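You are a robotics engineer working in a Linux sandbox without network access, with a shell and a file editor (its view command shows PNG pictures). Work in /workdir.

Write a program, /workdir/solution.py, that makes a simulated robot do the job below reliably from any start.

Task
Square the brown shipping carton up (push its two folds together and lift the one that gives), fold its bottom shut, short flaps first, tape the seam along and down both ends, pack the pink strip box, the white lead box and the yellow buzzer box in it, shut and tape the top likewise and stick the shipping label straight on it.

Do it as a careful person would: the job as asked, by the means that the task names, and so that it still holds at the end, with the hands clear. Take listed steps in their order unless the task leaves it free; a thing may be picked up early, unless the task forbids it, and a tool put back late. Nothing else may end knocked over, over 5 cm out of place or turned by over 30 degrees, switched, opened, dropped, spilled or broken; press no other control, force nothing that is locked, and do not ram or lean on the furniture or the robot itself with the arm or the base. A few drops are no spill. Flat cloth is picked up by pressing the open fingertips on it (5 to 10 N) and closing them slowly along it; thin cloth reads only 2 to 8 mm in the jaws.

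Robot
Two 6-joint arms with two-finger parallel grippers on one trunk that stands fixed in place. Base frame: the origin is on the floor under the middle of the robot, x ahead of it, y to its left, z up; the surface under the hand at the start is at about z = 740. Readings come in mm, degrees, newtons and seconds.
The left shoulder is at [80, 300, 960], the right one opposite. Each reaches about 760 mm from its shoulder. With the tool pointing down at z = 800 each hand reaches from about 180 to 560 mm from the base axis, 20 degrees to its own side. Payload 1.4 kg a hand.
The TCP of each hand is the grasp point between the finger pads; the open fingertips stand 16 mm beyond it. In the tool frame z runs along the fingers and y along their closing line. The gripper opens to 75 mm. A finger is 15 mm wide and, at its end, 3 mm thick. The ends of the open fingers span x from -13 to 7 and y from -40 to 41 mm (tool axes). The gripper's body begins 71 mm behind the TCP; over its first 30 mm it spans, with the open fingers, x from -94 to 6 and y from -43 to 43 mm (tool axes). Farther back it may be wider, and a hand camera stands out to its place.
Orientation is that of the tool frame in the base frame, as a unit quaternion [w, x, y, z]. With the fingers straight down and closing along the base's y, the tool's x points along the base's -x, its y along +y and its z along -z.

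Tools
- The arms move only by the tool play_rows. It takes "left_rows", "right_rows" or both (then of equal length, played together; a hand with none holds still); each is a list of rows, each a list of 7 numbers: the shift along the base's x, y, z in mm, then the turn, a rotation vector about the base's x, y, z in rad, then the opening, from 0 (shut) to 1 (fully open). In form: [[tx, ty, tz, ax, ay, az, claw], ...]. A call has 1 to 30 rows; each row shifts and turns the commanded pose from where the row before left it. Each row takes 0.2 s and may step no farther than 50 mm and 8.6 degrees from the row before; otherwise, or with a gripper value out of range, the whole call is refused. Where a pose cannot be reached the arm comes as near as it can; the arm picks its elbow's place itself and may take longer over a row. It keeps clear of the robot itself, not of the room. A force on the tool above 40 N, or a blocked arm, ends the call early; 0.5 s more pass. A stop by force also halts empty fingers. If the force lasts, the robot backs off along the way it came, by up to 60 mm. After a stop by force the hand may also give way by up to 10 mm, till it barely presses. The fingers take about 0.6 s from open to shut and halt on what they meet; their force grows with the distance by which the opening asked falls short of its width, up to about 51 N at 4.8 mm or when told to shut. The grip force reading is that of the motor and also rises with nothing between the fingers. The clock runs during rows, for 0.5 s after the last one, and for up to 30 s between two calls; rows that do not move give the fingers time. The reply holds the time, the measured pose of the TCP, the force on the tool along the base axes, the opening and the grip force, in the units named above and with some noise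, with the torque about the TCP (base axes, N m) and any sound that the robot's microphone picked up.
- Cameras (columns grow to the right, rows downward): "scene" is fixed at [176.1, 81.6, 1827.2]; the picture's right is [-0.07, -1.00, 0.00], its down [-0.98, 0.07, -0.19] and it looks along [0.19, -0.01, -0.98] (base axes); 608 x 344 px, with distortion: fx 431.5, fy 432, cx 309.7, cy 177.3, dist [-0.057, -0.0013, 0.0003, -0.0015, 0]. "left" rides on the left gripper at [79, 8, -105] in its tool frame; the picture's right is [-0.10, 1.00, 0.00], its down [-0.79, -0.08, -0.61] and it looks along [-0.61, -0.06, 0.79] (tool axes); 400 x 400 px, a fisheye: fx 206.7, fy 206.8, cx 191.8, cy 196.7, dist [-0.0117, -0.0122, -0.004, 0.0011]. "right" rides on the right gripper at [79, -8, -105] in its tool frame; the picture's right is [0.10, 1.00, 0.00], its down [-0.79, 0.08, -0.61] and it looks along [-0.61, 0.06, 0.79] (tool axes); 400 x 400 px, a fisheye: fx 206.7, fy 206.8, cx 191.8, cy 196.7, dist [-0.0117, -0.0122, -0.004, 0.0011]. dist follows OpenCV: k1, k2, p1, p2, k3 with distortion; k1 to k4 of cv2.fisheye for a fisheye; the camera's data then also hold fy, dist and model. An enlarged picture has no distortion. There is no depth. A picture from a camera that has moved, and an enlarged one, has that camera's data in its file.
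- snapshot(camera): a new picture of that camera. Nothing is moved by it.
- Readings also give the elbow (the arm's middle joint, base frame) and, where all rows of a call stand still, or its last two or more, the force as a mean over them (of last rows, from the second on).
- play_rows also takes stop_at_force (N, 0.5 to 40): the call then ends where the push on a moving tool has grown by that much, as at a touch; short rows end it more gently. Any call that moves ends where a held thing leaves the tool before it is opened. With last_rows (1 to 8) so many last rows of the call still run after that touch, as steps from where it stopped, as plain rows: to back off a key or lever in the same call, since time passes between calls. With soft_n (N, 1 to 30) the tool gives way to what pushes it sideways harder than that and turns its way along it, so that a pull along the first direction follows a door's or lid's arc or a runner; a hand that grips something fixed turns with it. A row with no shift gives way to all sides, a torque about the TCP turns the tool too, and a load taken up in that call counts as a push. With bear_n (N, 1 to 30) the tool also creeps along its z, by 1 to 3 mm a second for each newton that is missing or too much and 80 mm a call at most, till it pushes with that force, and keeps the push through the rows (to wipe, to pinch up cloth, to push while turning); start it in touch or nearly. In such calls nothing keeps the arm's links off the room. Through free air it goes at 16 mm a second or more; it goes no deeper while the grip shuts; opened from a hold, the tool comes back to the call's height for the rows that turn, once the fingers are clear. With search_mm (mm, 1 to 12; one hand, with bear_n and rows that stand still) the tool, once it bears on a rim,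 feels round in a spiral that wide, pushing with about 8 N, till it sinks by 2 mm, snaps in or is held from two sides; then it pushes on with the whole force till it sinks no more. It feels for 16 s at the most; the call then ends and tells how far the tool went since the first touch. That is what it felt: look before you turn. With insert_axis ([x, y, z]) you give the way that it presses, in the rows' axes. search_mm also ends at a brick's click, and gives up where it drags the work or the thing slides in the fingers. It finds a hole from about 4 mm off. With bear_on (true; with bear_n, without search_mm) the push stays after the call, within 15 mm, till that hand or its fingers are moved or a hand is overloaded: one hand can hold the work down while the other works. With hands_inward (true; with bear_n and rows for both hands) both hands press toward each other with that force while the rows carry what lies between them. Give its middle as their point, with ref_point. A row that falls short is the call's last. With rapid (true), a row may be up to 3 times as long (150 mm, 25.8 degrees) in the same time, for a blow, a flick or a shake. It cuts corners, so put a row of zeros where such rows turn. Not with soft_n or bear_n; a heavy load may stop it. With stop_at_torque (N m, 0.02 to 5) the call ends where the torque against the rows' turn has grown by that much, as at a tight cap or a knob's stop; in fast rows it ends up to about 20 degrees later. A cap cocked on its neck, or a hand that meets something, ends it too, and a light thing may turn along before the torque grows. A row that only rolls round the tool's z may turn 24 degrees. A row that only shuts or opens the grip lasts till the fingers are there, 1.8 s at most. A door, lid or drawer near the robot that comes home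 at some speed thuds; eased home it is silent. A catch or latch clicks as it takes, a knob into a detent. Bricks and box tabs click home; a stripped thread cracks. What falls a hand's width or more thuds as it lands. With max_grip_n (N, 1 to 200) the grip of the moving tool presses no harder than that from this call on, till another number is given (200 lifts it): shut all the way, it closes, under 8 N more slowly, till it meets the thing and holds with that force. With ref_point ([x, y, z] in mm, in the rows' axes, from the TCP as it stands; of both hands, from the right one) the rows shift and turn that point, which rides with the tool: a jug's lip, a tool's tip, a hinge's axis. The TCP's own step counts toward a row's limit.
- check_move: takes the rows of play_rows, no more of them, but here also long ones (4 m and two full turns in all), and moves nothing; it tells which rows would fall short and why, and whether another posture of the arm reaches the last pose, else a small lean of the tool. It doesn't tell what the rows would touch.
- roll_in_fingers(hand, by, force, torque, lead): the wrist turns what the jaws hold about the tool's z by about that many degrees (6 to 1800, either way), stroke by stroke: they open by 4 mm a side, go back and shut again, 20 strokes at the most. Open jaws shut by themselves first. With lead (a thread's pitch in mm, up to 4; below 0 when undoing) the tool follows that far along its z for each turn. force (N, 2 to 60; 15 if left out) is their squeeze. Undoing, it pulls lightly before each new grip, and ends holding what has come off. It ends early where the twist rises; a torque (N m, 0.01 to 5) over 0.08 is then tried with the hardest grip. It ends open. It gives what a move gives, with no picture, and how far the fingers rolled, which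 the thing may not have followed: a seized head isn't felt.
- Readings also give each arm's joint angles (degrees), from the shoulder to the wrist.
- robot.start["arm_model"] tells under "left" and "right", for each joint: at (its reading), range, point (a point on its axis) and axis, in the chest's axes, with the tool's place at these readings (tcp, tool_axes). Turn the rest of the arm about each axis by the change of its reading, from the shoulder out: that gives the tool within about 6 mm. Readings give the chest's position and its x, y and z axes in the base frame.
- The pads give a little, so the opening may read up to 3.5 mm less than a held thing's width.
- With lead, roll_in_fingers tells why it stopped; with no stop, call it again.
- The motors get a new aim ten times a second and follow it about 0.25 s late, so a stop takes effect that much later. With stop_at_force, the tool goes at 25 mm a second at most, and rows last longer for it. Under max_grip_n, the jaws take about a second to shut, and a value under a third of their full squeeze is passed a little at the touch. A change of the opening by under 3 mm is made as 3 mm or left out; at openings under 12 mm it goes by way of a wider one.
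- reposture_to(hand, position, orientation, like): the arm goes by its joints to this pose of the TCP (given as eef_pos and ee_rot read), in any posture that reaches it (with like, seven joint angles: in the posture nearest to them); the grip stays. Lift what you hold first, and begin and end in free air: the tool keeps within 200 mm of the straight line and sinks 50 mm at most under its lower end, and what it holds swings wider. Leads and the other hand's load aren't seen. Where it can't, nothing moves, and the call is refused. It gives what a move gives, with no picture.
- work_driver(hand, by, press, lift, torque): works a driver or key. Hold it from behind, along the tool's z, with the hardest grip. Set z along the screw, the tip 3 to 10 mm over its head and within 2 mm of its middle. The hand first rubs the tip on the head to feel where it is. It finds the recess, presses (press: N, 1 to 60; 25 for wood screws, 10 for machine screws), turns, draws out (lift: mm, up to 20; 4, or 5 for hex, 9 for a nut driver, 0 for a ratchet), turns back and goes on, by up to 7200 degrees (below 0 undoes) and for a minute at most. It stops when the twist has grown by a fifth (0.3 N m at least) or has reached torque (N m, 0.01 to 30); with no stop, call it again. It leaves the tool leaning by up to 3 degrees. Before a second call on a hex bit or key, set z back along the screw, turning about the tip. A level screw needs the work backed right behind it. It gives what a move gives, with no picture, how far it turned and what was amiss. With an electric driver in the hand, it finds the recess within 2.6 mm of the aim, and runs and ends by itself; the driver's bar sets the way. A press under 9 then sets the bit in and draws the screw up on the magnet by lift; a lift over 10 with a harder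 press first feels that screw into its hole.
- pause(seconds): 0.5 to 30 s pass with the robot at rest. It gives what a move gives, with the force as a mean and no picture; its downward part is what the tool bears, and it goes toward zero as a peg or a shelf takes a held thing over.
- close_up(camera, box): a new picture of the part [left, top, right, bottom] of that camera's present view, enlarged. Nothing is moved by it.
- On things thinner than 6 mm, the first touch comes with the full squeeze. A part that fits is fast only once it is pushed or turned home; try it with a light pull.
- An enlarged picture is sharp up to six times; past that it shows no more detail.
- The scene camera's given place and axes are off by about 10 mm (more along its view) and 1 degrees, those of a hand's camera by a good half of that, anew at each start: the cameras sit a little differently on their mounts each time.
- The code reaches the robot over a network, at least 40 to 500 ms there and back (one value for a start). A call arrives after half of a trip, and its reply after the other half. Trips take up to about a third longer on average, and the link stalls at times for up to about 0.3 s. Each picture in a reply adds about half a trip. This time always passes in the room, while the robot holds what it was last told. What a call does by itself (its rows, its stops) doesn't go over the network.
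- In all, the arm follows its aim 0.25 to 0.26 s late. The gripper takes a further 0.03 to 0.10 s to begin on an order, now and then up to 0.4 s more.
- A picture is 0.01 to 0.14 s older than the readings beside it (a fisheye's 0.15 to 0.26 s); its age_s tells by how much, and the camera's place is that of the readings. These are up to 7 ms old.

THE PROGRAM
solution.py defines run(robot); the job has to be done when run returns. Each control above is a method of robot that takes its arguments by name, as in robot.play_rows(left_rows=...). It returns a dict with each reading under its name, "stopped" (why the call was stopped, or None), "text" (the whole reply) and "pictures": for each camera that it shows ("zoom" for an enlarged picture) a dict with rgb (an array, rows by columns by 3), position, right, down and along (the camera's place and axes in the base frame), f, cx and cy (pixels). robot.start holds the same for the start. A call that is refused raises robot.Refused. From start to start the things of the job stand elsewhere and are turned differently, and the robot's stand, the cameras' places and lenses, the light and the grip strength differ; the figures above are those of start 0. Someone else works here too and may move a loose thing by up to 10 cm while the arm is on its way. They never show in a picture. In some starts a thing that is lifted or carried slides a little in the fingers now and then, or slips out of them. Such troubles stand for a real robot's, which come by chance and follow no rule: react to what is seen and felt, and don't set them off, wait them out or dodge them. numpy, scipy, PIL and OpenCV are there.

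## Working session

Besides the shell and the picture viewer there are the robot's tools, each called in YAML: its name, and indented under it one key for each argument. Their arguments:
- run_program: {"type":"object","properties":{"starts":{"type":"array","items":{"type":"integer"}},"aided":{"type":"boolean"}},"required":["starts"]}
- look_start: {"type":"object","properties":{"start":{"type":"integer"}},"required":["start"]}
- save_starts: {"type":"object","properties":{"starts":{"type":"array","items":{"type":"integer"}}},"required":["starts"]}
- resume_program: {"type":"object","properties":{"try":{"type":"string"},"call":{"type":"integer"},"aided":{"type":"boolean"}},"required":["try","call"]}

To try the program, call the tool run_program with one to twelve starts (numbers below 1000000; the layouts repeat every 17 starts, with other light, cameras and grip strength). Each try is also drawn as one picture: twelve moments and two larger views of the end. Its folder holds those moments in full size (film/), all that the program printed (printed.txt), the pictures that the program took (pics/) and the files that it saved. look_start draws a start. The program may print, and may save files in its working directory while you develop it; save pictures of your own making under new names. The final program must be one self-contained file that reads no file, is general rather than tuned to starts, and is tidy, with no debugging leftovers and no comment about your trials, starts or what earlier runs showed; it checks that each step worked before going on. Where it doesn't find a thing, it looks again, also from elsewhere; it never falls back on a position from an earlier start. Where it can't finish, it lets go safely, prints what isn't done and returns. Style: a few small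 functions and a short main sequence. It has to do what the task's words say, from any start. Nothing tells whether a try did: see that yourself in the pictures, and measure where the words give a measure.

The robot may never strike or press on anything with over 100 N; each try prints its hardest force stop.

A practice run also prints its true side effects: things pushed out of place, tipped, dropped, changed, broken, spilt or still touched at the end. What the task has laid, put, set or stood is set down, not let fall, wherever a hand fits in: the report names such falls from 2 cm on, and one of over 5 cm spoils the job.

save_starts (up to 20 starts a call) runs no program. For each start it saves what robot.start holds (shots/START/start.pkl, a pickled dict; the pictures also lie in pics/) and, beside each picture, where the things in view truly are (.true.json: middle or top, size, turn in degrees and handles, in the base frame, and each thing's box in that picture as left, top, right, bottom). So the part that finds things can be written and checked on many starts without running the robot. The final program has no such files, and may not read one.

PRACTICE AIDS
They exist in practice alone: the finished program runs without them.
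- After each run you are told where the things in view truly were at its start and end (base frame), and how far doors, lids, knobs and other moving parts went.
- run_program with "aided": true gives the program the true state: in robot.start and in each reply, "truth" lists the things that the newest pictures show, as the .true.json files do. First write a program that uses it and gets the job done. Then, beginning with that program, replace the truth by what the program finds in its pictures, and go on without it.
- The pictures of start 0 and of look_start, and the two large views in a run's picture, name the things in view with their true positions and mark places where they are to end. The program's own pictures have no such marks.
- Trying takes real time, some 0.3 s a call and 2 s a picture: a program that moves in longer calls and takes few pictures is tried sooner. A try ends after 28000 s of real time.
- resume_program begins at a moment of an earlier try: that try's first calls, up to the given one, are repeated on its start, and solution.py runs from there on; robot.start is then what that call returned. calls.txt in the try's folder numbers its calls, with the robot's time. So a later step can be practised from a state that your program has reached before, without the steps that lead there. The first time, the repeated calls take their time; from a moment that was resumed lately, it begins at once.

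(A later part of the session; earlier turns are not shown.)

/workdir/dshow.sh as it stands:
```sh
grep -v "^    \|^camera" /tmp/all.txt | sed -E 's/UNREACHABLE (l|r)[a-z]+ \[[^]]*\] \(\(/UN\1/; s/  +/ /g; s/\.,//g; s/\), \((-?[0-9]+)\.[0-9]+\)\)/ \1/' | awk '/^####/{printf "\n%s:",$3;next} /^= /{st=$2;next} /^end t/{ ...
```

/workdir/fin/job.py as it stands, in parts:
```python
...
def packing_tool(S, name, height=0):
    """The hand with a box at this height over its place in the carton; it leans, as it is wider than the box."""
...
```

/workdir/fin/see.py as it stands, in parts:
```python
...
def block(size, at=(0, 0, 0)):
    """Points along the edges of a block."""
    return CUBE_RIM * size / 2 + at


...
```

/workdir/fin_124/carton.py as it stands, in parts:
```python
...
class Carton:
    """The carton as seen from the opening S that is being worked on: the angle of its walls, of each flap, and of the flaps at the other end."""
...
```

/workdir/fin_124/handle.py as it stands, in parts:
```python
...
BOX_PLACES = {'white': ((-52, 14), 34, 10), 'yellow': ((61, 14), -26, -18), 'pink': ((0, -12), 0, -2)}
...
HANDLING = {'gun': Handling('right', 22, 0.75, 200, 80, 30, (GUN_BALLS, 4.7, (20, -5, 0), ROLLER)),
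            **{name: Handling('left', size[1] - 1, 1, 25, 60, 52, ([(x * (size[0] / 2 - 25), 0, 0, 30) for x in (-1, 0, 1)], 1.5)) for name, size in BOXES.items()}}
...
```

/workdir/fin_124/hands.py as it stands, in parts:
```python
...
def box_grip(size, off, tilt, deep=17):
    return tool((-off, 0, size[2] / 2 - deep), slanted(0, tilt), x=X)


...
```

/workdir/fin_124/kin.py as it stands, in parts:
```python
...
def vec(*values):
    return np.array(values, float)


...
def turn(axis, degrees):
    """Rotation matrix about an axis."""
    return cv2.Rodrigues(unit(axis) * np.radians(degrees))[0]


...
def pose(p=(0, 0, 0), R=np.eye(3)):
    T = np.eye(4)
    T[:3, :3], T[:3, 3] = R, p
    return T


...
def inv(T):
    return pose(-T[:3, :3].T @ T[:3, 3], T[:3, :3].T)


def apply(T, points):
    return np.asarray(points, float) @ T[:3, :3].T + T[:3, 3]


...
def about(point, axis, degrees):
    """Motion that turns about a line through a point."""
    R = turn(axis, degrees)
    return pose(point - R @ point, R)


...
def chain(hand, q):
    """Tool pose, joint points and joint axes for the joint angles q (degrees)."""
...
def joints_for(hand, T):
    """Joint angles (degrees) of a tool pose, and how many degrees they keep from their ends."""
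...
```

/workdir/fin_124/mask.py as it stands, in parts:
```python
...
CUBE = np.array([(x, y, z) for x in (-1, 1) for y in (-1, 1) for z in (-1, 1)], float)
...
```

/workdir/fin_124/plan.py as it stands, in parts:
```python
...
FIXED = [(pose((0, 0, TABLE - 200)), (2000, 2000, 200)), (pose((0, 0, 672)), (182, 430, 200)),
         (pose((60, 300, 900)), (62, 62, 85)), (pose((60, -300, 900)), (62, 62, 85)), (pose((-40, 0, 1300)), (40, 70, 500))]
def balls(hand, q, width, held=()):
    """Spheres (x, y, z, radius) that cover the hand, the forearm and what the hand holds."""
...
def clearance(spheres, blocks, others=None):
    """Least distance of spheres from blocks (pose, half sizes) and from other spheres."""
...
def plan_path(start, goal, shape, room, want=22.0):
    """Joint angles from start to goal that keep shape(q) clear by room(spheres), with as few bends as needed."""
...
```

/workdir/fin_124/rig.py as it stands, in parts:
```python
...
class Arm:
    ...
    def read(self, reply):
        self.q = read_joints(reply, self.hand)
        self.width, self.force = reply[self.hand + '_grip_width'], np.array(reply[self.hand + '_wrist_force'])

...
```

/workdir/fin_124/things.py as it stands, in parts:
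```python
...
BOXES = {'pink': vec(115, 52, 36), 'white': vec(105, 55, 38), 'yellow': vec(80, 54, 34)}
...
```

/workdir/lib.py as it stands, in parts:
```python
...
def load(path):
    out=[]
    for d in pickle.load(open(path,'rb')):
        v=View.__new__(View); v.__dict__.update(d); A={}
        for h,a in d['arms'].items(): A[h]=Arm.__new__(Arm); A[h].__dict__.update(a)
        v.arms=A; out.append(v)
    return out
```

```bash
cd /workdir; sed -n 120,230p runs/124_start40/log.txt | cut -c1-220
```

```text
     down roller [-125.8   -0.2  -54.3] F [-6.1 -1.5 -1.2] w 21.9 grip off [-3.1 -1.5  4.8]
     HEARD heard: snap
     cut roller [-131.2    6.3  -48.7] F [-5.   1.9 -2.2] w 21.9 
     away roller [-157.6   -1.   -71.1] F [ 2.2 -2.  -3.6] w 21.9 
    gun score 1.57
   #35 t600 gun [ 456. -519.] 27 err [-0.8  3.1] 0.0 ['s', 'r']
   #36 t600 s [392.5 -87.1 918. ] yaw 48.7 tip 0 w=86 n=88 f=87 l=89 r=89 fit 0.27 | off [-0.1  1.7] 0.7  tip 0
camera left (-40, 62, 0, 230) 10 1.00
camera right (80, 35, -40, 230) 10 0.68
   #38 t613 slr [394.5 -88.5 918. ] yaw 48.6 tip 0 w=86 n=90 f=97 l=89 r=89 fit 0.31 | off [2.  0.2] 0.5 f+7 tip 0
    bare [np.int64(0), np.int64(0), np.int64(0)]
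== 5 turn_over call 494 t613
site (0, 0, 0) worth 10
   #39 t623 slr [394.3 -88.3 918. ] yaw 47.8 tip 0 w=86 n=90 f=90 l=89 r=89 fit 0.35 | off [1.8 0.4] -0.3  tip 0
   slid t633 l at [468.4 114.4 898.7] err [-12.    1.5  -1.9] 3.1deg F [-5.2  4.8  0.3] w 56.0
   slid t633 r at [ 363.9 -116.6  908.4] err [19.8 -5.4  7.8] 5.4deg F [ 0.2 -6.8  5. ] w 56.0
   #40 t636 slr [424.3  -5.4 918. ] yaw 4.3 tip 0 w=86 n=90 f=90 l=89 r=89 fit 0.34 | off [ 0.5 -0.1] 0.1  tip 0
   #41 t641 slr [425.3  -6.1 918. ] yaw 3.8 tip 0 w=86 n=90 f=90 l=89 r=89 fit 0.33 | off [ 1.4 -0.8] -0.3  tip 0
   slid t649 l at [471.2 113.9 895.1] err [-9.1  1.1 -5.5] 2.5deg F [ 3.8  4.  -3.1] w 56.0
   slid t649 r at [ 353.4 -112.2  905.9] err [ 9.3 -1.   5.3] 2.6deg F [-0.5 -6.4  2.7] w 56.2
   #42 t652 slr [416.7  -6.5 918. ] yaw -1.4 tip 0 w=86 n=90 f=90 l=89 r=89 fit 0.33 | off [ 2.  -0.4] -0.8  tip 0
   #43 t666 slr [415.4  -6.  918. ] yaw -0.4 tip 0 w=86 n=90 f=90 l=89 r=89 fit 0.24 | off [0.7 0.1] 0.3  tip 0
   tipped t674 l at [415.7 126.7 848.1] err [-4.2 -3.5  2.4] 1.4deg F [-4.3  4.8  0. ] w 55.9
   tipped t674 r at [ 423.5 -130.2  847.7] err [3.6 0.  1.9] 1.2deg F [-3.3 -4.4 -0.1] w 55.9
   #44 t676 slr [361.7  -4.  819. ] yaw 0.1 tip 0 w=94 n=0 f=0 l=0 r=0 fit 0.31 | off [ 2.7 -1.2] -0.2  tip 0
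UNREACHABLE left [419.8 155.3 935.7] (array([  0.9,  40.6,  82.6,  84.8, -75.6,  93.2]), np.float64(3.1836338311672705))
site (-20, 40, 0) worth 9
   #45 t691 sl [360.5  -3.8 819.1] yaw 0.3 tip 0 w=94 n=0 f=0 l=0 r=0 fit 0.40 | off [ 1.5 -1. ] 0.1  tip 0
   flap t695 l at [382.4   8.5 944.8] err [ 0.5  1.8 -0.5] 0.6deg F [-2.1  0.3 -1.3] w 2.7
   stood t707 l at [441.5  87.8 897.4] err [-0.5 -2.2 -0.6] 0.6deg F [3.6 0.  1.1] w 2.7
   #46 t710 sl [366.8  79.2 843. ] yaw 0.5 tip 0 w=94 n=1 f=-4 l=0 r=2 fit 0.61 | off [1.6 0.2] 0.0  tip 0
== 6 pack call 581 t710
    white score 2.31
   #47 t717 white [460. 397.] 121 err [ 2.2 -1.2] 0.2 ['s', 'l']
    arrived [ 0.4  1.  -0.1]
   grip t723 l at [478.5 369.7 777.3] err [ 0.9  1.3 -0. ] 0.2deg F [-5.8 -1.5  1. ] w 54.0
   #48 t729 sl [365.7  77.1 843. ] yaw 1.2 tip 0 w=94 n=1 f=-4 l=0 r=2 fit 0.24 | off [ 0.5 -1.8] 0.7  tip 0
   down 130 t731 l at [372.3  96.2 918.7] err [1.  0.8 0.4] 0.2deg F [ 0.9  0.2 -0.6] w 54.0
   down 85 t734 l at [388.8  95.6 873.6] err [ 2.3 -0.1 -0.3] 0.7deg F [ 2.8 -2.1 -1.2] w 54.0
   down 48 t737 l at [398.   97.5 837.9] err [-0.7  1.5 -0.6] 0.4deg F [-0.9  0.9  0.2] w 54.0
   down 22 t739 l at [399.1  95.4 811.7] err [ 0.4 -0.5 -0.7] 0.2deg F [ 0.  -0.6  0.5] w 54.0
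   down -2 t741 l at [396.8  97.5 791.5] err [-1.9  1.6  3.1] 0.1deg F [0.4 0.1 1.1] w 54.0
   #49 t746 sl [369.4  78.8 843. ] yaw 2.1 tip 0 w=94 n=1 f=-4 l=0 r=2 fit 0.48 | off [1. 1.] 0.3  tip 0
    packed 0.98
     boxes pink  [-262.   -3.  -85.] 2 tilt 0 white [-55.  36. -77.] 95 tilt 0 yello [-279.  284.  -86.] 14 tilt 0
    yellow score 3.06
   #51 t754 yellow [649. 368.] 10 err [ 5.6 -0.5] -1.5 ['s', 'l']
    arrived [-1.2  0.3 -3.5]
   grip t762 l at [615.  362.7 771.6] err [-0.3  0.6  0.4] 0.3deg F [ 2.2 -0.4 -0.5] w 52.8
UNREACHABLE left [615.3 362.1 823.3] (array([ 6.3, 78.2, 13.8, 70. ,  1.1, -3.4]), np.float64(-3.046840434297062))
   #52 t771 sl [262.8  36.5 843. ] yaw 0.4 tip 0 w=94 n=1 f=-4 l=0 r=2 fit -0.16 | off [14.4  0.5] -0.7  tip 10
MISHAP the carton is not as it should be call 636
UNREACHABLE left [ 376.5   66.7 1053. ] (array([-35.3,  27. ,  52.9,  88.3, -14.1,  51.1]), np.float64(-0.3187785846077702))
UNREACHABLE left [ 396.7   73.8 1044.1] (array([-33. ,  29.8,  50.8,  87.3, -13.3,  48. ]), np.float64(0.7089295192703133))
UNREACHABLE left [614.5 361.3 832.9] (array([ 6.3, 77.2, 13.8, 71.1,  0.8, -2.9]), np.float64(-4.013273255265239))
    yellow score 2.99
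   #53 t793 yellow [638. 366.] 11 err [-2.7 -1.1] 0.9 ['s', 'l']
STOP stopped in row 11 (left hand): the arm was blocked; the commanded pose is now the measured one [] []
   #54 t798 sl [257.3  36.2 843. ] yaw 0.7 tip 0 w=94 n=-13 f=18 l=0 r=3 fit 0.16 | off [8.9 0.1] -0.3 n-14 f+23 tip 10
    gun score 1.94
   #55 t798 gun [ 455. -520.] 28 err [-1.5  2.1] 0.5 ['s', 'r']
    label score 2.48
   #56 t798 label [ 585. -371.] -2 err [-2.1  2.9] 0.3 ['s', 'r']
    pink score 2.73
   #57 t798 pink [356. 337.] -0 err [-0.4 -3.1] 0.2 ['s', 'l']
    yellow score 3.18
   #58 t798 yellow [638. 363.] 10 err [-2.6 -4.2] -0.4 ['s']
    yellow score 3.19
   #59 t811 yellow [643. 367.] 10 err [ 1.9 -0.5] -0.3 ['s', 'l']
    arrived [-1.1  0.5 -4.2]
   grip t819 l at [609.3 361.7 767.3] err [-0.4  0.6 -4. ] 0.2deg F [ 3.5  0.  -1.1] w 53.0
   #60 t828 sl [265.5  34.3 843. ] yaw -2.6 tip 0 w=94 n=-13 f=18 l=0 r=3 fit 0.07 | off [17.1 -1.8] -3.6 n-14 f+23 tip 10
   down 130 t833 l at [269.9   6.8 910.9] err [-0.3 -0.1 -1.4] 0.3deg F [ 0.2 -0.4  0. ] w 53.0
   down 85 t835 l at [285.5   5.8 868.3] err [ 0.1 -0.4  0.4] 0.4deg F [ 0.  -0.8  1. ] w 53.0
   down 48 t838 l at [296.    6.9 831.9] err [-1.6  1.3 -0.5] 0.5deg F [-0.2 -0.7  0.6] w 53.0
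   down 22 t841 l at [296.4   5.7 807.6] err [-1.2  0.1  1.2] 0.7deg F [0.4 0.5 1.2] w 53.0
   down -2 t842 l at [295.6   5.6 787.8] err [-2.  -0.   5.4] 0.6deg F [-0.3 -1.2  0.9] w 53.0
   #61 t847 sl [265.4  32.3 843. ] yaw 1.5 tip 0 w=94 n=-13 f=18 l=0 r=3 fit 0.30 | off [-0.5 -3.1] 0.4 n-14 f+23 tip 0
    packed 0.78
     boxes pink  [-305.   99.  -85.] 2 tilt 0 white [-58.  38. -77.] 93 tilt 0 yello [ 58.  31. -79.] -89 tilt 0
    pink score 3.06
   #63 t856 pink [356. 340.] 0 err [-0.6  0.2] 0.6 ['s', 'l']
    arrived [ 0.9 -0.1 -0. ]
   grip t862 l at [356.3 340.6 774.2] err [ 3.9  0.3 -0.7] 0.8deg F [-0.1 -0.1  2.3] w 50.9
   #64 t871 sl [264.7  32.5 843. ] yaw 1.5 tip 0 w=94 n=-13 f=18 l=0 r=3 fit 0.10 | off [-1.2 -2.8] 0.4 n-14 f+23 tip 0
   down 130 t875 l at [258.2  36.  914.4] err [-0.5  0.2 -1.5] 0.5deg F [-1.8  2.   0.2] w 50.7
   down 85 t877 l at [244.6  34.  872.1] err [-0.3 -1.6  0.8] 0.2deg F [-1.4  0.1  1.1] w 50.7
   down 48 t879 l at [233.4  34.5 836.7] err [-0.3 -0.7  1.2] 0.4deg F [ 0.  -0.3  1.5] w 50.7
   down 22 t882 l at [232.8  35.6 808.5] err [-0.9  0.3 -1. ] 0.3deg F [-0.6  0.1  0.8] w 50.7
   down -2 t883 l at [231.5  37.3 790.6] err [-2.2  2.1  5.1] 0.4deg F [ 0.4 -0.1  1.5] w 50.7
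   #65 t888 sl [264.   35.3 843. ] yaw 0.5 tip 0 w=94 n=-13 f=18 l=0 r=3 fit 0.27 | off [15.5 -0.5] -1.1 n-13 f+24 tip 9
    packed 0.95
     boxes pink  [ -5. -43. -86.] -86 tilt 8 white [-56.  31. -75.] 94 tilt 8 yello [ 60.  29. -76.] -88 tilt 9
== 7 fold_top_short_flaps call 743 t888
   #67 t900 slr [257.4  34.4 843. ] yaw 1.8 tip 0 w=91 n=-13 f=18 l=2 r=5 fit 0.13 | off [ 8.8 -1.7] 0.3 n-13 f+24 r+5 tip 9
    short by 0
   short t914 l at [250.  106.8 828.5] err [-5.1 -1.4  2.6] 1.1deg F [ 0.2 -1.6  4. ] w 0.0
   short t914 r at [252.5 -38.2 822.6] err [-7.1 -0.5 -3.3] 1.6deg F [-0.8  1.1  5.5] w 0.0
   #68 t918 slr [259.2  35.7 843. ] yaw 1.9 tip 0 w=90 n=-13 f=18 l=56 r=86 fit 0.04 | off [10.8 -0.4] 0.5 n-14 f+24 tip 9
MISHAP the carton is not as it should be call 763
   #69 t939 s [251.8  36.3 843. ] yaw 1.4 tip 0 w=90 n=-8 f=5 l=58 r=82 fit 0.46 | off [3.4 0.3] -0.1 n-9 f+10 tip 9
    gun score 1.92
   #70 t941 gun [ 456. -521.] 29 err [-0.6  1.1] 1.2 ['s', 'r']
    label score 2.46
   #71 t941 label [ 584. -371.] -2 err [-2.9  2.8] 0.3 ['s', 'r']
   #72 t953 slr [252.6  34.8 843. ] yaw 2.1 tip 0 w=93 n=-8 f=5 l=7 r=88 fit 0.09 | off [ 4.2 -1.3] 0.6 n-9 f+10 l-52 tip 9
    short by -14
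   short t971 l at [244.2 110.1 827.9] err [-5.5 -1.2  2. ] 0.9deg F [-0.6 -2.1  4.9] w 0.0
   short t971 r at [246.6 -37.5 820.4] err [-8.4 -3.  -5.4] 2.2deg F [-1.2  0.7  3.8] w 0.0
   #73 t975 slr [252.3  36.5 843. ] yaw 1.7 tip 0 w=90 n=-8 f=5 l=61 r=84 fit 0.05 | off [4.2 0.4] 0.3 n-9 f+10 tip 9
MISHAP the carton is not as it should be call 796
```

```bash
cd /workdir; cat dry.py; cat dall.sh; cat lk.py
```

```text
import os,sys
os.environ['MODS']='kin cam plan rig mask cal see things carton hands track world handle fold job'
os.environ['OMP_NUM_THREADS']='1'
exec(open('/workdir/L.py').read())
import traceback
np.set_printoptions(precision=0,suppress=True,linewidth=200)
LAY=pickle.load(open('layouts.pkl','rb'))
OUT=[]
def log(*a): OUT.append(' '.join(str(x) for x in a))
def status(*a,**k): pass
def noted(*a): pass
def gunlog(*a): pass
def boxlog(*a): pass
def labellog(*a): pass
class Fake:
    Refused=KeyError
    def __init__(s):
        s.T={h:chain(h,vec(*PARK)*(SIDE[h],1,1,1,SIDE[h],SIDE[h]))[0] for h in SIDE}; s.w=dict.fromkeys(SIDE,75.); s.t=0; s.n=0; s.start=s.rep(); s.rig=None
    def rep(s):
        r={'stopped':None,'text':'','time':s.t}
        for h,T in s.T.items():
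            q=joints_for(h,T)[0]; e=SIDE[h]; x,y,z,w=Rotation.from_matrix(T[:3,:3]).as_quat()
            r.update({h+'_eef_pos':T[:3,3],h+'_ee_rot':[w,x,y,z],h+'_grip_width':s.w[h],h+'_wrist_force':[0,0,0],h+'_joint angles':[-e*q[0],q[1],0,q[2],q[3],90+e*q[4],-e*q[5]]})
        return r
    def play_rows(s,left_rows=None,right_rows=None,**o):
        s.n+=1
        for h,rows in (('left',left_rows),('right',right_rows)):
            for r in rows or []:
                s.T[h]=pose(s.T[h][:3,3]+r[:3],cv2.Rodrigues(np.array(r[3:6]))[0]@s.T[h][:3,:3]); s.w[h]=75*r[6]
            if rows and s.w[h]==0:
                f=sys._getframe(); st=[]
                while f: st.append(f); f=f.f_back
                names=[f.f_code.co_name for f in st]
                if h=='right' and ('tape_seam' in names or 'shift_gun' in names): s.w[h]=20
                elif h=='left' and ('pack' in names or 'clear_site' in names): s.w[h]=53
                else: s.w[h]=3
        s.t+=0.7+0.2*len(left_rows or right_rows); return s.rep()
    def pause(s,seconds): s.t+=seconds; return s.rep()
Rig.settle=lambda *a,**k:None
def arrived(*a): return True
def span(rig): rig.robot.sp=getattr(rig.robot,'sp',400)-20; return rig.robot.sp
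Arm.effort=lambda s,q,p: np.zeros(6)
Arm.strain=lambda s: np.zeros(6)
def locate(rig,name): return remember(rig,name,rig.things[name])
def glance(*a): return []
def track(views,guess,loose): return guess,1
def tracked(*a): pass
def bare_lengths(*a): return [0]
def label_on(*a): return np.eye(4)
def covered(v,w,*a): return 0 if 'white' in w else 1
Rig.look=lambda *a:None
def keep(*a,**k): pass
DEV={'n':0}
def one(n):
    OUT.clear(); rig=Rig(Fake()); l=LAY[n]; tb=l['table']
    rig.edge=(tb[:3,3]-tb[:3,1]*tb[1,3])[0]; rig.wall=(tb[:3,3]+tb[:3,0]*(400-tb[0,3]))[1]
    rig.blocks={'wall':(pose((0,rig.wall+500,1000)),(2000,500,1000)),'leaflet':(l['foot']@pose((100,0,130)),vec(100,235,180))}
    for k in FINDERS: remember(rig,k,l[k])
    log('#### layout',n,'edge %.0f wall %.0f'%(rig.edge,rig.wall),'foot',l['foot'][:2,3])
    note_carton(rig,flat_carton(rig.things.pop('flat'))); del rig.blocks['flat']
    for k,(step,_) in enumerate(STEPS):
        if k==0: continue
        t=time.process_time(); m=len(OUT)
        try: step(rig)
        except Failed as e: log('FAILED',e); k=-1
        except Exception: log(traceback.format_exc()[-700:]); k=-1
        if len(OUT)>m: OUT.insert(m,'= %s cpu %.0f t %.0f'%(step.__name__,time.process_time()-t,rig.robot.t))
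        if k<0: break
    log('end t %.0f calls %d'%(rig.robot.t,rig.robot.n))
    o=[x for i,x in enumerate(OUT) if not(i and x[:12]==OUT[i-1][:12] and x[0] in 'UT')]
    print('\n'.join(o),flush=True)
if __name__=='__main__':
    for n in sys.argv[1:]: one(int(n))
cd /workdir; (python3 dry.py 0 1 2 3 4 5 6 7 8 > /tmp/a.txt &  python3 dry.py 9 10 11 12 13 14 15 16 > /tmp/b.txt; wait); cat /tmp/a.txt /tmp/b.txt | sed 's/np.float64//; s/array//' | grep -v "^    " | cut -c1-110 > /tmp/all.txt
bash dshow.sh
# lk.py run n1 n2 ... [cams] : montage of kept looks
import sys,glob,pickle,cv2,numpy as np
d=glob.glob('/workdir/runs/%s*'%sys.argv[1])[0]; cams=[a for a in sys.argv[2:] if a.isalpha()]; cams=cams[0] if cams else 'slr'; H=int(__import__('os').environ.get('H',300))
rows=[]
for a in sys.argv[2:]:
    if a.isalpha(): continue
    s=pickle.load(open(glob.glob(d+'/looks/%03d_*'%int(a))[0],'rb'))
    ims=[cv2.resize(v['rgb'],None,fx=H/v['rgb'].shape[0],fy=H/v['rgb'].shape[0],interpolation=cv2.INTER_AREA if H<v['rgb'].shape[0] else cv2.INTER_CUBIC) for v in s['views'] if v['camera'][0] in cams]
    if ims: im=np.ascontiguousarray(np.hstack(ims)); cv2.putText(im,a,(4,18),0,0.6,(255,255,0),2); rows.append(im)
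W=1300; lines=[[]]
for r in rows:
    if sum(x.shape[1] for x in lines[-1])+r.shape[1]>W and lines[-1]: lines.append([])
    lines[-1].append(r)
lines=[np.hstack(l) for l in lines]; W=max(l.shape[1] for l in lines)
cv2.imwrite('/workdir/pics/m.png',np.vstack([np.pad(l,((0,0),(0,W-l.shape[1]),(0,0))) for l in lines])[...,::-1])
```

```bash
cd /workdir; awk '$1>=622 && $1<=640' runs/124_start40/trace.txt | cut -c1-260; grep -n "^62[89]\|^63[0-6]" runs/124_start40/calls.txt | cut -c1-400
```

```text
623 t755.9 3 move<pick<fetch_box | l q [ 8.7 76.3 21.6 67.3  1.7 -1.7] trail [ 0.2 -0.9  3.  -3.3  0.8 -0.9] F [-2.2 -0.8  0.2 -1.   5.  -5. ] w 75.0 g 0 
624 t757.1 3 move<pick<fetch_box | l q [ 8.7 73.6 33.  57.3  1.9 -1.8] trail [ 0.2  1.9  0.   0.1  0.6 -0.8] F [ 0.4 -0.3  1.2 -4.   1.  -2. ] w 75.0 g 0 
625 t758.0 1 settle<pick<fetch_box | l q [ 8.7 75.  32.9 58.1  1.5 -1.9] trail [ 0.2  1.5 -1.4  0.4 -0.6 -0.9] F [-8.2 -1.7  0.7  6.  -5.  -1. ] w 75.0 g 0 
626 t758.8 1 settle<pick<fetch_box | l q [ 8.7 75.9 30.1 58.9  1.4 -1.9] trail [ 0.2 -2.1  0.6 -0.4 -0.5 -0.9] F [-0.9 -1.  -1.5  4.   0.  -5. ] w 75.0 g 0 
627 t759.6 1 settle<pick<fetch_box | l q [ 8.7 74.3 33.2 57.3  1.5 -2.1] trail [ 0.2 -1.8 -0.5  0.3  0.7 -0.7] F [ 4.7  0.3 -2.3 -4.  -1.  -4. ] w 75.0 g 0 
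628 t761.8 1 grip<pick<fetch_box | l q [ 8.7 73.8 33.5 57.2  1.6 -2.2] trail [ 0.2 -1.3 -0.8  0.4  0.6 -0.6] F [ 2.2 -0.4 -0.5  0.  -1.  -3. ] w 52.8 g 26 
629 t763.1 3 move<lift<pick | l q [ 8.7 78.4 21.  71.5  1.7 -2.2] trail [ 0.2 -0.  -4.3  2.2  0.5 -0.4] F [-1.6 -0.7 -2.  -5.  -3.  -1. ] w 52.8 g 26 
630 t767.0 16 move<travel<reach | l q [-34.4  24.5  78.4  68.4 -13.1  51.4] trail [-0.6 -1.4 -0.4  1.5 -1.5  0. ] F [ 3.6 -0.9 -0.8  4.  -6.   1. ] w 52.8 g 25 
631 t767.8 1 settle<reach<lower_box | l q [-34.7  24.5  77.9  70.4 -14.4  51.5] trail [-0.7 -1.4 -1.4  0.6 -0.6 -1.1] F [ 1.1  0.7 -2.8  1.  -8.  -4. ] w 52.8 g 26 
632 t768.6 1 settle<reach<lower_box | l q [-34.7  24.4  76.9  69.8 -14.   50.8] trail [-0.7 -1.3 -0.8 -1.1  0.9 -1.1] F [ 0.5  0.2 -2.4 -2.   7.  -4. ] w 52.8 g 25 
633 t769.4 1 settle<reach<lower_box | l q [-34.7  24.4  77.   69.6 -13.6  50.7] trail [-0.7 -1.3  0.8 -1.2  1.1 -1. ] F [ 4.2 -1.5  0.9  7.   8.  -4. ] w 52.8 g 25 
635 t770.6 0 glance<see_carton<reach 
637 t773.1 1 move<let_go<attempt | r q [ -9.7 -19.7 105.6  61.7  -0.8  -0.2] trail [-0.1 -0.5  0.8 -0.7 -0.8  0.6] F [2.3 0.2 1.9 3.  4.  4. ] w 74.9 g 0 
638 t773.9 1 grip<let_go<attempt | r q [ -9.7 -19.7 105.6  61.7  -0.8  -0.2] trail [-0.1 -0.5  0.8 -0.7 -0.8  0.6] F [ 2.2 -0.1  4.2  3.   3.   5. ] w 74.9 g 0 
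639 t775.5 5 move<lift<let_go | r q [ -9.3 -15.2  81.4  81.   -1.1   0.2] trail [-0.1  0.8 -0.8  1.7 -0.5  0.3] F [-2.7  0.4 -2.   6.  -7.   2. ] w 74.9 g 0 
640 t776.7 3 move<travel<go_to_posture | r q [ -8.9 -18.6 104.9  63.8  -0.8  -0.4] trail [-0.  -0.6  0.8 -2.6  0.9 -0.7] F [ 0.9 -1.2  1.  -3.   4.   0. ] w 74.9 g 0 
628:628 761.8 s play_rows
629:629 763.1 s play_rows
630:630 767.0 s play_rows
631:631 767.8 s play_rows
632:632 768.6 s play_rows
633:633 769.4 s play_rows
634:634 769.5 s close_up
635:635 770.6 s pause
636:636 770.7 s snapshot
```

```bash
cd /workdir; head -3 runs/124_start40/log.txt | cut -c1-300; ls runs/124_start40; H=320 python3 lk.py 124_start40 49 51 52 54 61 65 sl
```

```text
== 0 survey call 0 t0
cal 9033 9882 3412 scene 443 rms 0.74 [265  45  72  29  10  22  75 122 157  99  57  84  83 214  67 145 113 116  22 116 136 129 146  52  76 128 205  50 209 160 181  27]
cal [ -2.31  -0.86   0.26  -3.57  -0.45  -1.43   5.01   8.44 -10.5    0.69   0.27  -0.1   -2.76  -0.03  -0.14   2.9    0.39   0.51  -4.54   2.48  -6.8    0.16   0.07   0.4   17.7    1.51  -5.07  -0.32   0.36  -2.45]
calls.txt
ck00.pkl
ck01.pkl
ck02.pkl
ck03.pkl
ck04.pkl
ck05.pkl
ck06.pkl
ck07.pkl
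film
film.png
log.txt
looks
pics
printed.txt
solution.py
trace.txt
```

View /workdir/pics/m.png

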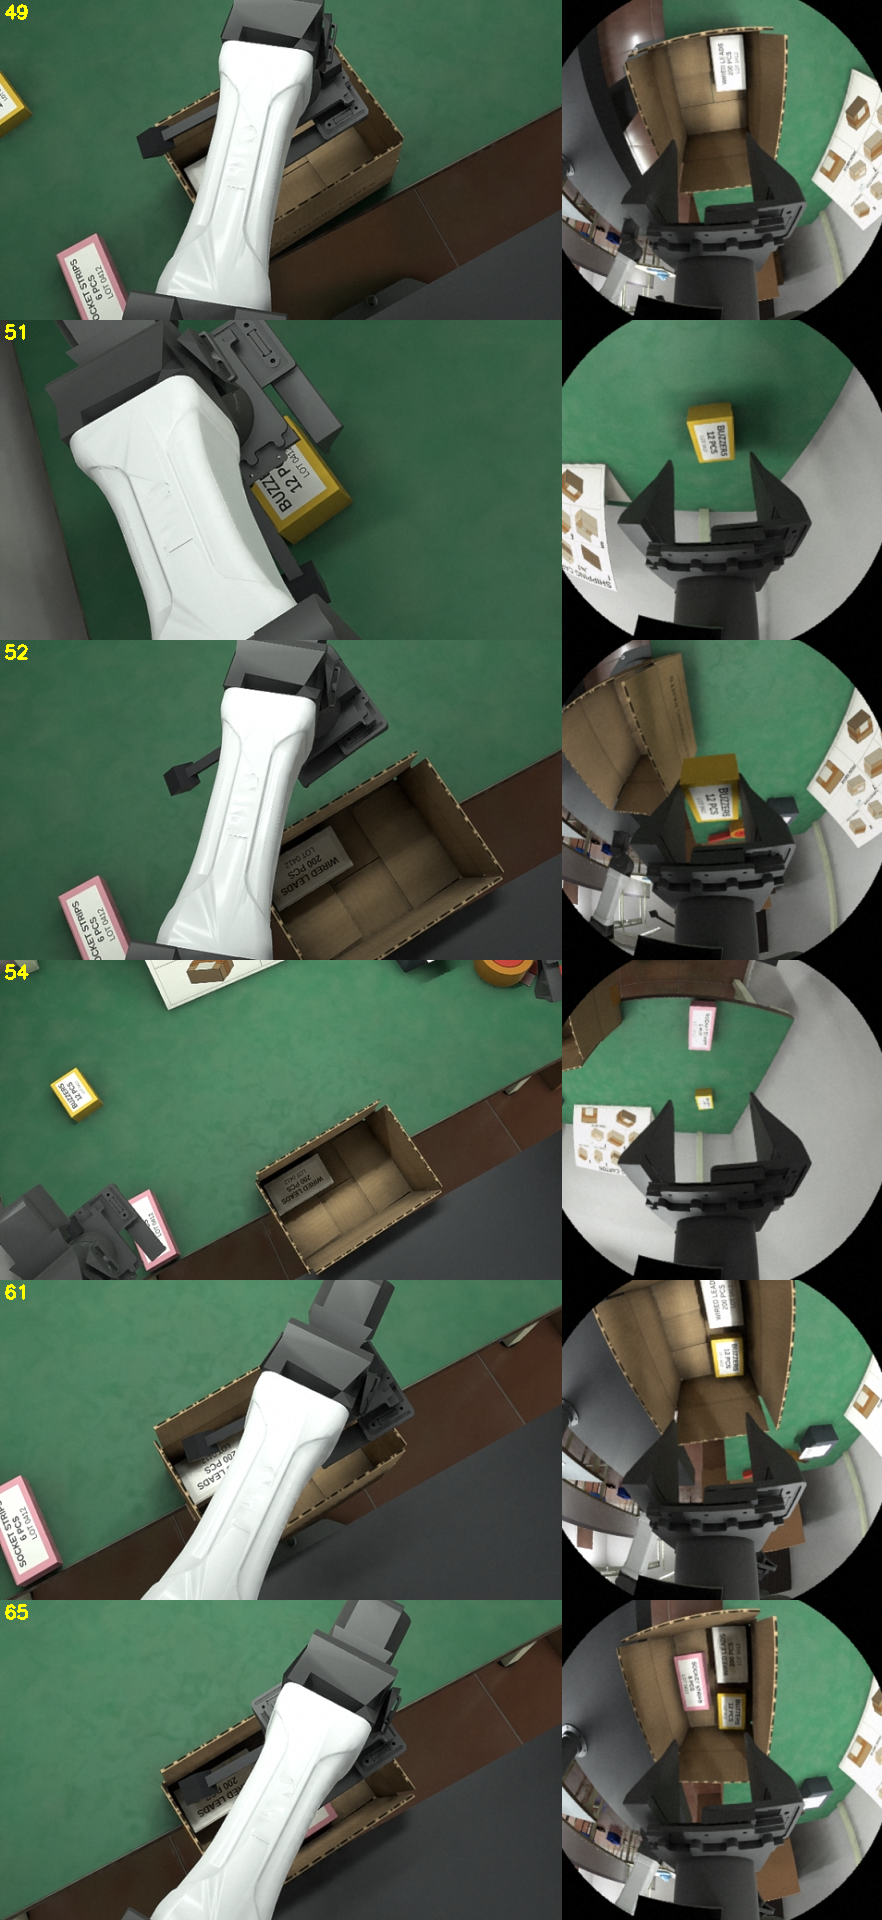

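```bash
cd /workdir; cat L.py; cat runs/124_start40/printed.txt | tail -20; cat > /tmp/a1.py <<'E'
import os
os.environ['MODS']='kin cam plan rig mask cal see things carton hands track world handle fold job'
exec(open('/workdir/L.py').read())
np.set_printoptions(precision=0,suppress=True,linewidth=200)
S=pose((369.4,78.8,843),turn(Z,2.1-90)); c=Carton(S,other=90)
a=vec(8.7,78.4,16,71.5,1.7,-2.2); b=vec(-34.4,24.5,78.4,68.4,-13.1,51.4)
grip=box_grip(BOXES['yellow'],-26,-18)
print(BOXES)
held=[(*apply(inv(grip),s[:3]),s[3]) for s in HANDLING['yellow'].load[0]]
for s in np.linspace(0,1,11):
    q=a+s*(b-a); B=balls('left',q,53,held); print(s,chain('left',q)[0][:3,3],clearance(B,[c.block()]))
way,free=plan_path(a,b,lambda q:balls('left',q,53,held),lambda s:clearance(s,FIXED+[c.block()]))
print(free,len(way))
for q in way[::2]: print(q,chain('left',q)[0][:3,3],clearance(balls('left',q,53,held),[c.block()]).round())
E
python3 /tmp/a1.py
```

```text
import sys,pickle,glob,json,os,time,re,types
def log(*a): print(*a)
for _f in os.environ.get('MODS','kin cam plan rig mask cal see things carton hands').split():
    if os.path.exists('/workdir/fin/%s.py'%_f): exec(compile(re.sub(r'^from [a-z]+ import \*$','',open('/workdir/fin/%s.py'%_f).read(),flags=re.M),'/workdir/fin/%s.py'%_f,'exec'))
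np.set_printoptions(precision=2,suppress=True,linewidth=200)
_l=open('/workdir/lib.py').read(); exec(_l[_l.index('def lastrun'):_l.index('HP=')]); exec(_l[_l.index('def load'):])
def layout(n):
    T={}
    for f in glob.glob('/workdir/shots/%d/pics/*.true.json'%(n%17)):
        for t in json.load(open(f))['things']: T[t['name']]=t
    return T
def things(V): return {t['name']:t for v in V for t in v.truth or []}
def fake_rig(V):
    r=Rig.__new__(Rig); r.arms={h:copy.copy(a) for h,a in V[0].arms.items()}; r.scene_shift=np.eye(4); r.blocks={}
    r.robot=types.SimpleNamespace(start={'pictures':{'scene':{'position':next(v for v in V if v.camera=='scene').given[:3,3]}}}); return r
def calviews(d):
    V=load(d+'/cal.pkl'); Ts,P,errs,sh=pickle.load(open(d+'/fit.pkl','rb')); rig=fake_rig(V); rig.scene_shift=sh
    for v in V:
        for h,a in v.arms.items(): a.offset,a.mount=errs[h]
        rig.correct(v)
    G=pose(R=turn(Z,(errs['left'][0][0]+errs['right'][0][0])/2))
    return V,P,G
CAL=sorted(glob.glob('/workdir/runs/09[89]_*')+['/workdir/runs/097_start%d'%n for n in (1,5,8)],key=lambda d:int(d.split('start')[1]))
def look(run,n):
    s=pickle.load(open(glob.glob('/workdir/runs/%s*/looks/%03d_*'%(run,n))[0],'rb')); V=[]
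    for d in s['views']:
        v=View.__new__(View); v.__dict__.update(d); v.arms={}
        for h,a in d['arms'].items(): v.arms[h]=Arm.__new__(Arm); v.arms[h].__dict__.update(a)
        V.append(v)
    s['views']=V; return s
{'yellow': array([80., 54., 34.]), 'pink': array([115.,  52.,  36.]), 'white': array([105.,  55.,  38.])}
0.0 [597. 385. 810.] 135.66975639908364
0.1 [594. 344. 831.] 132.9694816201989
0.2 [586. 304. 850.] 115.14578253926331
0.30000000000000004 [573. 265. 869.] 91.00803829842827
0.4 [556. 228. 886.] 69.96065418898813
0.5 [534. 194. 903.] 52.443494255609636
0.6000000000000001 [509. 162. 917.] 29.573590618212556
0.7000000000000001 [481. 135. 931.] 3.9901667065107613
0.8 [449. 111. 942.] -20.96710066312651
0.9 [416.  91. 951.] -17.59140529077331
1.0 [381.  75. 959.] -9.340226710688285
0.0 23
[ 7. 75. 19. 71.  1. -0.] [598. 371. 825.] 136.0
[ 4. 70. 24. 70.  1.  4.] [598. 343. 853.] 138.0
[ 1. 64. 30. 69.  0.  8.] [594. 314. 880.] 126.0
[-2. 58. 35. 69. -0. 13.] [587. 287. 907.] 114.0
[-6. 52. 40. 68. -1. 17.] [575. 260. 932.] 105.0
[-9. 46. 46. 67. -2. 21.] [561. 235. 955.] 98.0
[-12.  40.  51.  66.  -2.  26.] [544. 211. 977.] 90.0
[-16.  37.  57.  67.  -4.  31.] [516. 176. 974.] 60.0
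[-21.  34.  62.  67.  -7.  36.] [486. 145. 971.] 31.0
[-25.  31.  68.  68.  -9.  41.] [453. 117. 967.] 3.0
[-30.  28.  73.  68. -11.  46.] [418.  94. 963.] -5.0
[-34.  24.  78.  68. -13.  51.] [381.  75. 959.] -9.0
```

```bash
cd /workdir; cat > /tmp/a1.py <<'E'
import os
os.environ['MODS']='kin cam plan rig mask cal see things carton hands track world handle fold job'
exec(open('/workdir/L.py').read())
np.set_printoptions(precision=0,suppress=True,linewidth=200)
for xy in ((385,45),(365,85),(400,0)):
  S=pose((*xy,843),turn(Z,-90)); c=Carton(S,other=90)
  for name in BOXES:
    grip=box_grip(BOXES[name],*BOX_PLACES[name][1:])
    held=[(*apply(inv(grip),s[:3]),s[3]) for s in HANDLING[name].load[0]]
    for h in (130,180,195,210):
        T=packing_tool(S,name,h); q,f=joints_for('left',T); B=T@inv(grip); P=apply(B,CUBE*BOXES[name]/2)
        print(xy,name,h,q,'%.0f'%f,'low %.0f'%(P[:,2].min()-920),'clear %.0f'%clearance(balls('left',q,53,held),[c.block()]))
E
python3 /tmp/a1.py
```

```text
(385, 45) yellow 130 [-39.  33.  77.  59. -14.  49.] 29 low -39 clear -54
(385, 45) yellow 180 [-39.  33.  65.  70. -14.  49.] 18 low 11 clear -4
(385, 45) yellow 195 [-39.  33.  61.  74. -14.  49.] 14 low 26 clear 11
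(385, 45) yellow 210 [-39.  34.  56.  78. -14.  49.] 10 low 41 clear 26
(385, 45) pink 130 [-42.  37.  70.  72.  -1.  48.] 16 low -39 clear -53
(385, 45) pink 180 [-41.  34.  63.  79.  -5.  49.] 9 low 7 clear -5
(385, 45) pink 195 [-41.  35.  58.  83.  -5.  49.] 5 low 22 clear 10
(385, 45) pink 210 [-41.  36.  53.  87.  -5.  49.] 1 low 37 clear 25
(385, 45) white 130 [-40.  38.  68.  74.   0.  50.] 14 low -53 clear -62
(385, 45) white 180 [-38.  34.  62.  80.  -5.  51.] 8 low -11 clear -18
(385, 45) white 195 [-38.  35.  57.  84.  -5.  51.] 4 low 4 clear -3
(385, 45) white 210 [-38.  36.  52.  88.  -5.  51.] -0 low 19 clear 12
(365, 85) yellow 130 [-37.  24.  90.  55. -14.  52.] 33 low -39 clear -54
(365, 85) yellow 180 [-37.  23.  80.  66. -14.  52.] 22 low 11 clear -4
(365, 85) yellow 195 [-37.  23.  77.  69. -14.  52.] 19 low 26 clear 11
(365, 85) yellow 210 [-37.  23.  73.  73. -14.  52.] 15 low 41 clear 26
(365, 85) pink 130 [-40.  27.  86.  66.  -2.  50.] 22 low -39 clear -53
(365, 85) pink 180 [-38.  23.  79.  74.  -5.  51.] 14 low 7 clear -5
(365, 85) pink 195 [-38.  24.  75.  78.  -5.  51.] 10 low 22 clear 10
(365, 85) pink 210 [-38.  24.  71.  81.  -5.  51.] 7 low 37 clear 25
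(365, 85) white 130 [-38.  28.  84.  68.   0.  52.] 20 low -53 clear -62
(365, 85) white 180 [-36.  24.  78.  75.  -5.  54.] 13 low -11 clear -18
(365, 85) white 195 [-36.  24.  74.  79.  -5.  54.] 9 low 4 clear -3
(365, 85) white 210 [-36.  25.  70.  82.  -5.  54.] 6 low 19 clear 12
(400, 0) yellow 130 [-43.  43.  59.  65. -13.  46.] 23 low -39 clear -54
(400, 0) yellow 180 [-43.  46.  44.  78. -13.  46.] 10 low 11 clear -4
(400, 0) yellow 195 [-43.  48.  36.  83. -13.  46.] 5 low 26 clear 11
(400, 0) yellow 210 [-43.  53.  24.  91. -13.  46.] -3 low 41 clear 26
(400, 0) pink 130 [-45.  49.  49.  81.  -1.  45.] 7 low -39 clear -53
(400, 0) pink 180 [-44.  49.  38.  89.  -4.  46.] -1 low 7 clear -5
(400, 0) pink 195 [-44.  52.  27.  96.  -4.  46.] -8 low 22 clear 10
(400, 0) pink 210 [-44.  58.  14. 105.  -4.  46.] -20 low 37 clear 23
(400, 0) white 130 [-43.  51.  45.  84.   0.  47.] 4 low -53 clear -62
(400, 0) white 180 [-42.  49.  37.  90.  -4.  48.] -2 low -11 clear -18
(400, 0) white 195 [-42.  53.  26.  97.  -4.  48.] -9 low 4 clear -3
(400, 0) white 210 [-42.  57.  14. 105.  -4.  48.] -21 low 19 clear 9
```

```bash
cd /workdir; cat > /tmp/a1.py <<'E'
import os
os.environ['MODS']='kin cam plan rig mask cal see things carton hands track world handle fold job'
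exec(open('/workdir/L.py').read())
np.set_printoptions(precision=0,suppress=True,linewidth=200)
def packing_tool(S, name, height=0):
    (along, lean), off, tilt = BOX_PLACES[name]
    aside = np.sign(lean) * np.interp(height, (48, 130), (16, 6))
    T = S @ pose((along, aside, BOXES[name][2] / 2 - 92 + height), turn(Z, 180)) @ box_grip(BOXES[name], off, tilt)
    T = about(T[:3, 3], S[:3, 1], np.interp(height, (85, 130), (tilt, min(tilt, 0))) - tilt) @ T
    T = about(T[:3, 3], S[:3, 0], np.interp(height, (130, 220), (0, 25))) @ T
    return about(T[:3, 3] + 72 * Z, S[:3, 0], lean * np.interp(height, (48, 130), (1, 0))) @ T
for xy in ((385,45),(365,85),(400,0),(420,45)):
  S=pose((*xy,843),turn(Z,-90)); c=Carton(S,other=90)
  for name in BOXES:
    grip=box_grip(BOXES[name],*BOX_PLACES[name][1:])
    held=[(*apply(inv(grip),s[:3]),s[3]) for s in HANDLING[name].load[0]]
    for h in (85,130,175,220):
        T=packing_tool(S,name,h); q,f=joints_for('left',T); B=T@inv(grip); P=apply(B,CUBE*BOXES[name]/2)
        print(xy,name,h,q,'%.0f'%f,'low %.0f'%(P[:,2].min()-920),'clear %.0f'%clearance(balls('left',q,53,held),[c.block()]))
E
python3 /tmp/a1.py
```

```text
(385, 45) yellow 85 [-40.  32.  89.  41.  -9.  50.] 47 low -87 clear -86
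(385, 45) yellow 130 [-39.  33.  77.  59. -14.  49.] 29 low -39 clear -54
(385, 45) yellow 175 [-43.  23.  83.  53.  -5.  48.] 35 low 1 clear -9
(385, 45) yellow 220 [-47.  15.  88.  48.   5.  49.] 40 low 43 clear 37
(385, 45) pink 85 [-42.  41.  74.  69.  -6.  48.] 19 low -86 clear -87
(385, 45) pink 130 [-42.  37.  70.  72.  -1.  48.] 16 low -39 clear -53
(385, 45) pink 175 [-46.  27.  76.  66.   7.  45.] 22 low 1 clear -8
(385, 45) pink 220 [-49.  19.  80.  62.  17.  44.] 26 low 43 clear 39
(385, 45) white 85 [-44.  44.  71.  67.  13.  46.] 21 low -87 clear -85
(385, 45) white 130 [-40.  38.  68.  74.   0.  50.] 14 low -53 clear -62
(385, 45) white 175 [-44.  28.  75.  68.   9.  47.] 20 low -13 clear -17
(385, 45) white 220 [-47.  20.  79.  63.  18.  46.] 25 low 30 clear 30
(365, 85) yellow 85 [-38.  24. 102.  38. -10.  52.] 50 low -87 clear -86
(365, 85) yellow 130 [-37.  24.  90.  55. -14.  52.] 33 low -39 clear -54
(365, 85) yellow 175 [-40.  13.  95.  50.  -6.  51.] 38 low 1 clear -9
(365, 85) yellow 220 [-44.   5.  99.  46.   3.  51.] 42 low 43 clear 37
(365, 85) pink 85 [-39.  31.  89.  63.  -6.  51.] 25 low -86 clear -87
(365, 85) pink 130 [-40.  27.  86.  66.  -2.  50.] 22 low -39 clear -53
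(365, 85) pink 175 [-44.  17.  90.  62.   7.  47.] 26 low 1 clear -8
(365, 85) pink 220 [-48.   9.  93.  59.  17.  46.] 29 low 43 clear 39
(365, 85) white 85 [-41.  34.  87.  60.  13.  48.] 28 low -87 clear -85
(365, 85) white 130 [-38.  28.  84.  68.   0.  52.] 20 low -53 clear -62
(365, 85) white 175 [-41.  18.  89.  64.   8.  49.] 24 low -13 clear -17
(365, 85) white 220 [-45.  10.  92.  60.  17.  48.] 28 low 30 clear 30
(400, 0) yellow 85 [-43.  41.  74.  47.  -8.  47.] 41 low -87 clear -86
(400, 0) yellow 130 [-43.  43.  59.  65. -13.  46.] 23 low -39 clear -54
(400, 0) yellow 175 [-46.  33.  68.  58.  -4.  45.] 30 low 1 clear -9
(400, 0) yellow 220 [-49.  25.  74.  51.   6.  46.] 37 low 43 clear 37
(400, 0) pink 85 [-45.  52.  54.  77.  -6.  45.] 11 low -86 clear -87
(400, 0) pink 130 [-45.  49.  49.  81.  -1.  45.] 7 low -39 clear -53
(400, 0) pink 175 [-48.  39.  58.  73.   8.  43.] 15 low 1 clear -8
(400, 0) pink 220 [-52.  31.  64.  68.  18.  41.] 20 low 43 clear 39
(400, 0) white 85 [-46.  57.  47.  78.  12.  43.] 10 low -87 clear -85
(400, 0) white 130 [-43.  51.  45.  84.   0.  47.] 4 low -53 clear -62
(400, 0) white 175 [-46.  40.  56.  76.   9.  44.] 12 low -13 clear -17
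(400, 0) white 220 [-50.  31.  62.  70.  19.  43.] 18 low 30 clear 30
(420, 45) yellow 85 [-37.  38.  79.  46. -10.  52.] 42 low -87 clear -86
(420, 45) yellow 130 [-37.  40.  65.  64. -14.  52.] 24 low -39 clear -54
(420, 45) yellow 175 [-40.  29.  74.  56.  -6.  51.] 32 low 1 clear -9
(420, 45) yellow 220 [-43.  20.  80.  49.   3.  52.] 39 low 43 clear 37
(420, 45) pink 85 [-39.  48.  62.  74.  -6.  51.] 14 low -86 clear -87
(420, 45) pink 130 [-39.  44.  58.  77.  -2.  51.] 11 low -39 clear -53
(420, 45) pink 175 [-42.  33.  67.  69.   7.  49.] 19 low 1 clear -8
(420, 45) pink 220 [-46.  25.  73.  63.  16.  48.] 25 low 43 clear 39
(420, 45) white 85 [-41.  51.  59.  71.  13.  49.] 17 low -87 clear -85
(420, 45) white 130 [-37.  46.  55.  80.   0.  53.] 8 low -53 clear -62
(420, 45) white 175 [-40.  35.  64.  71.   8.  50.] 17 low -13 clear -17
(420, 45) white 220 [-44.  26.  71.  65.  17.  49.] 23 low 30 clear 30
```

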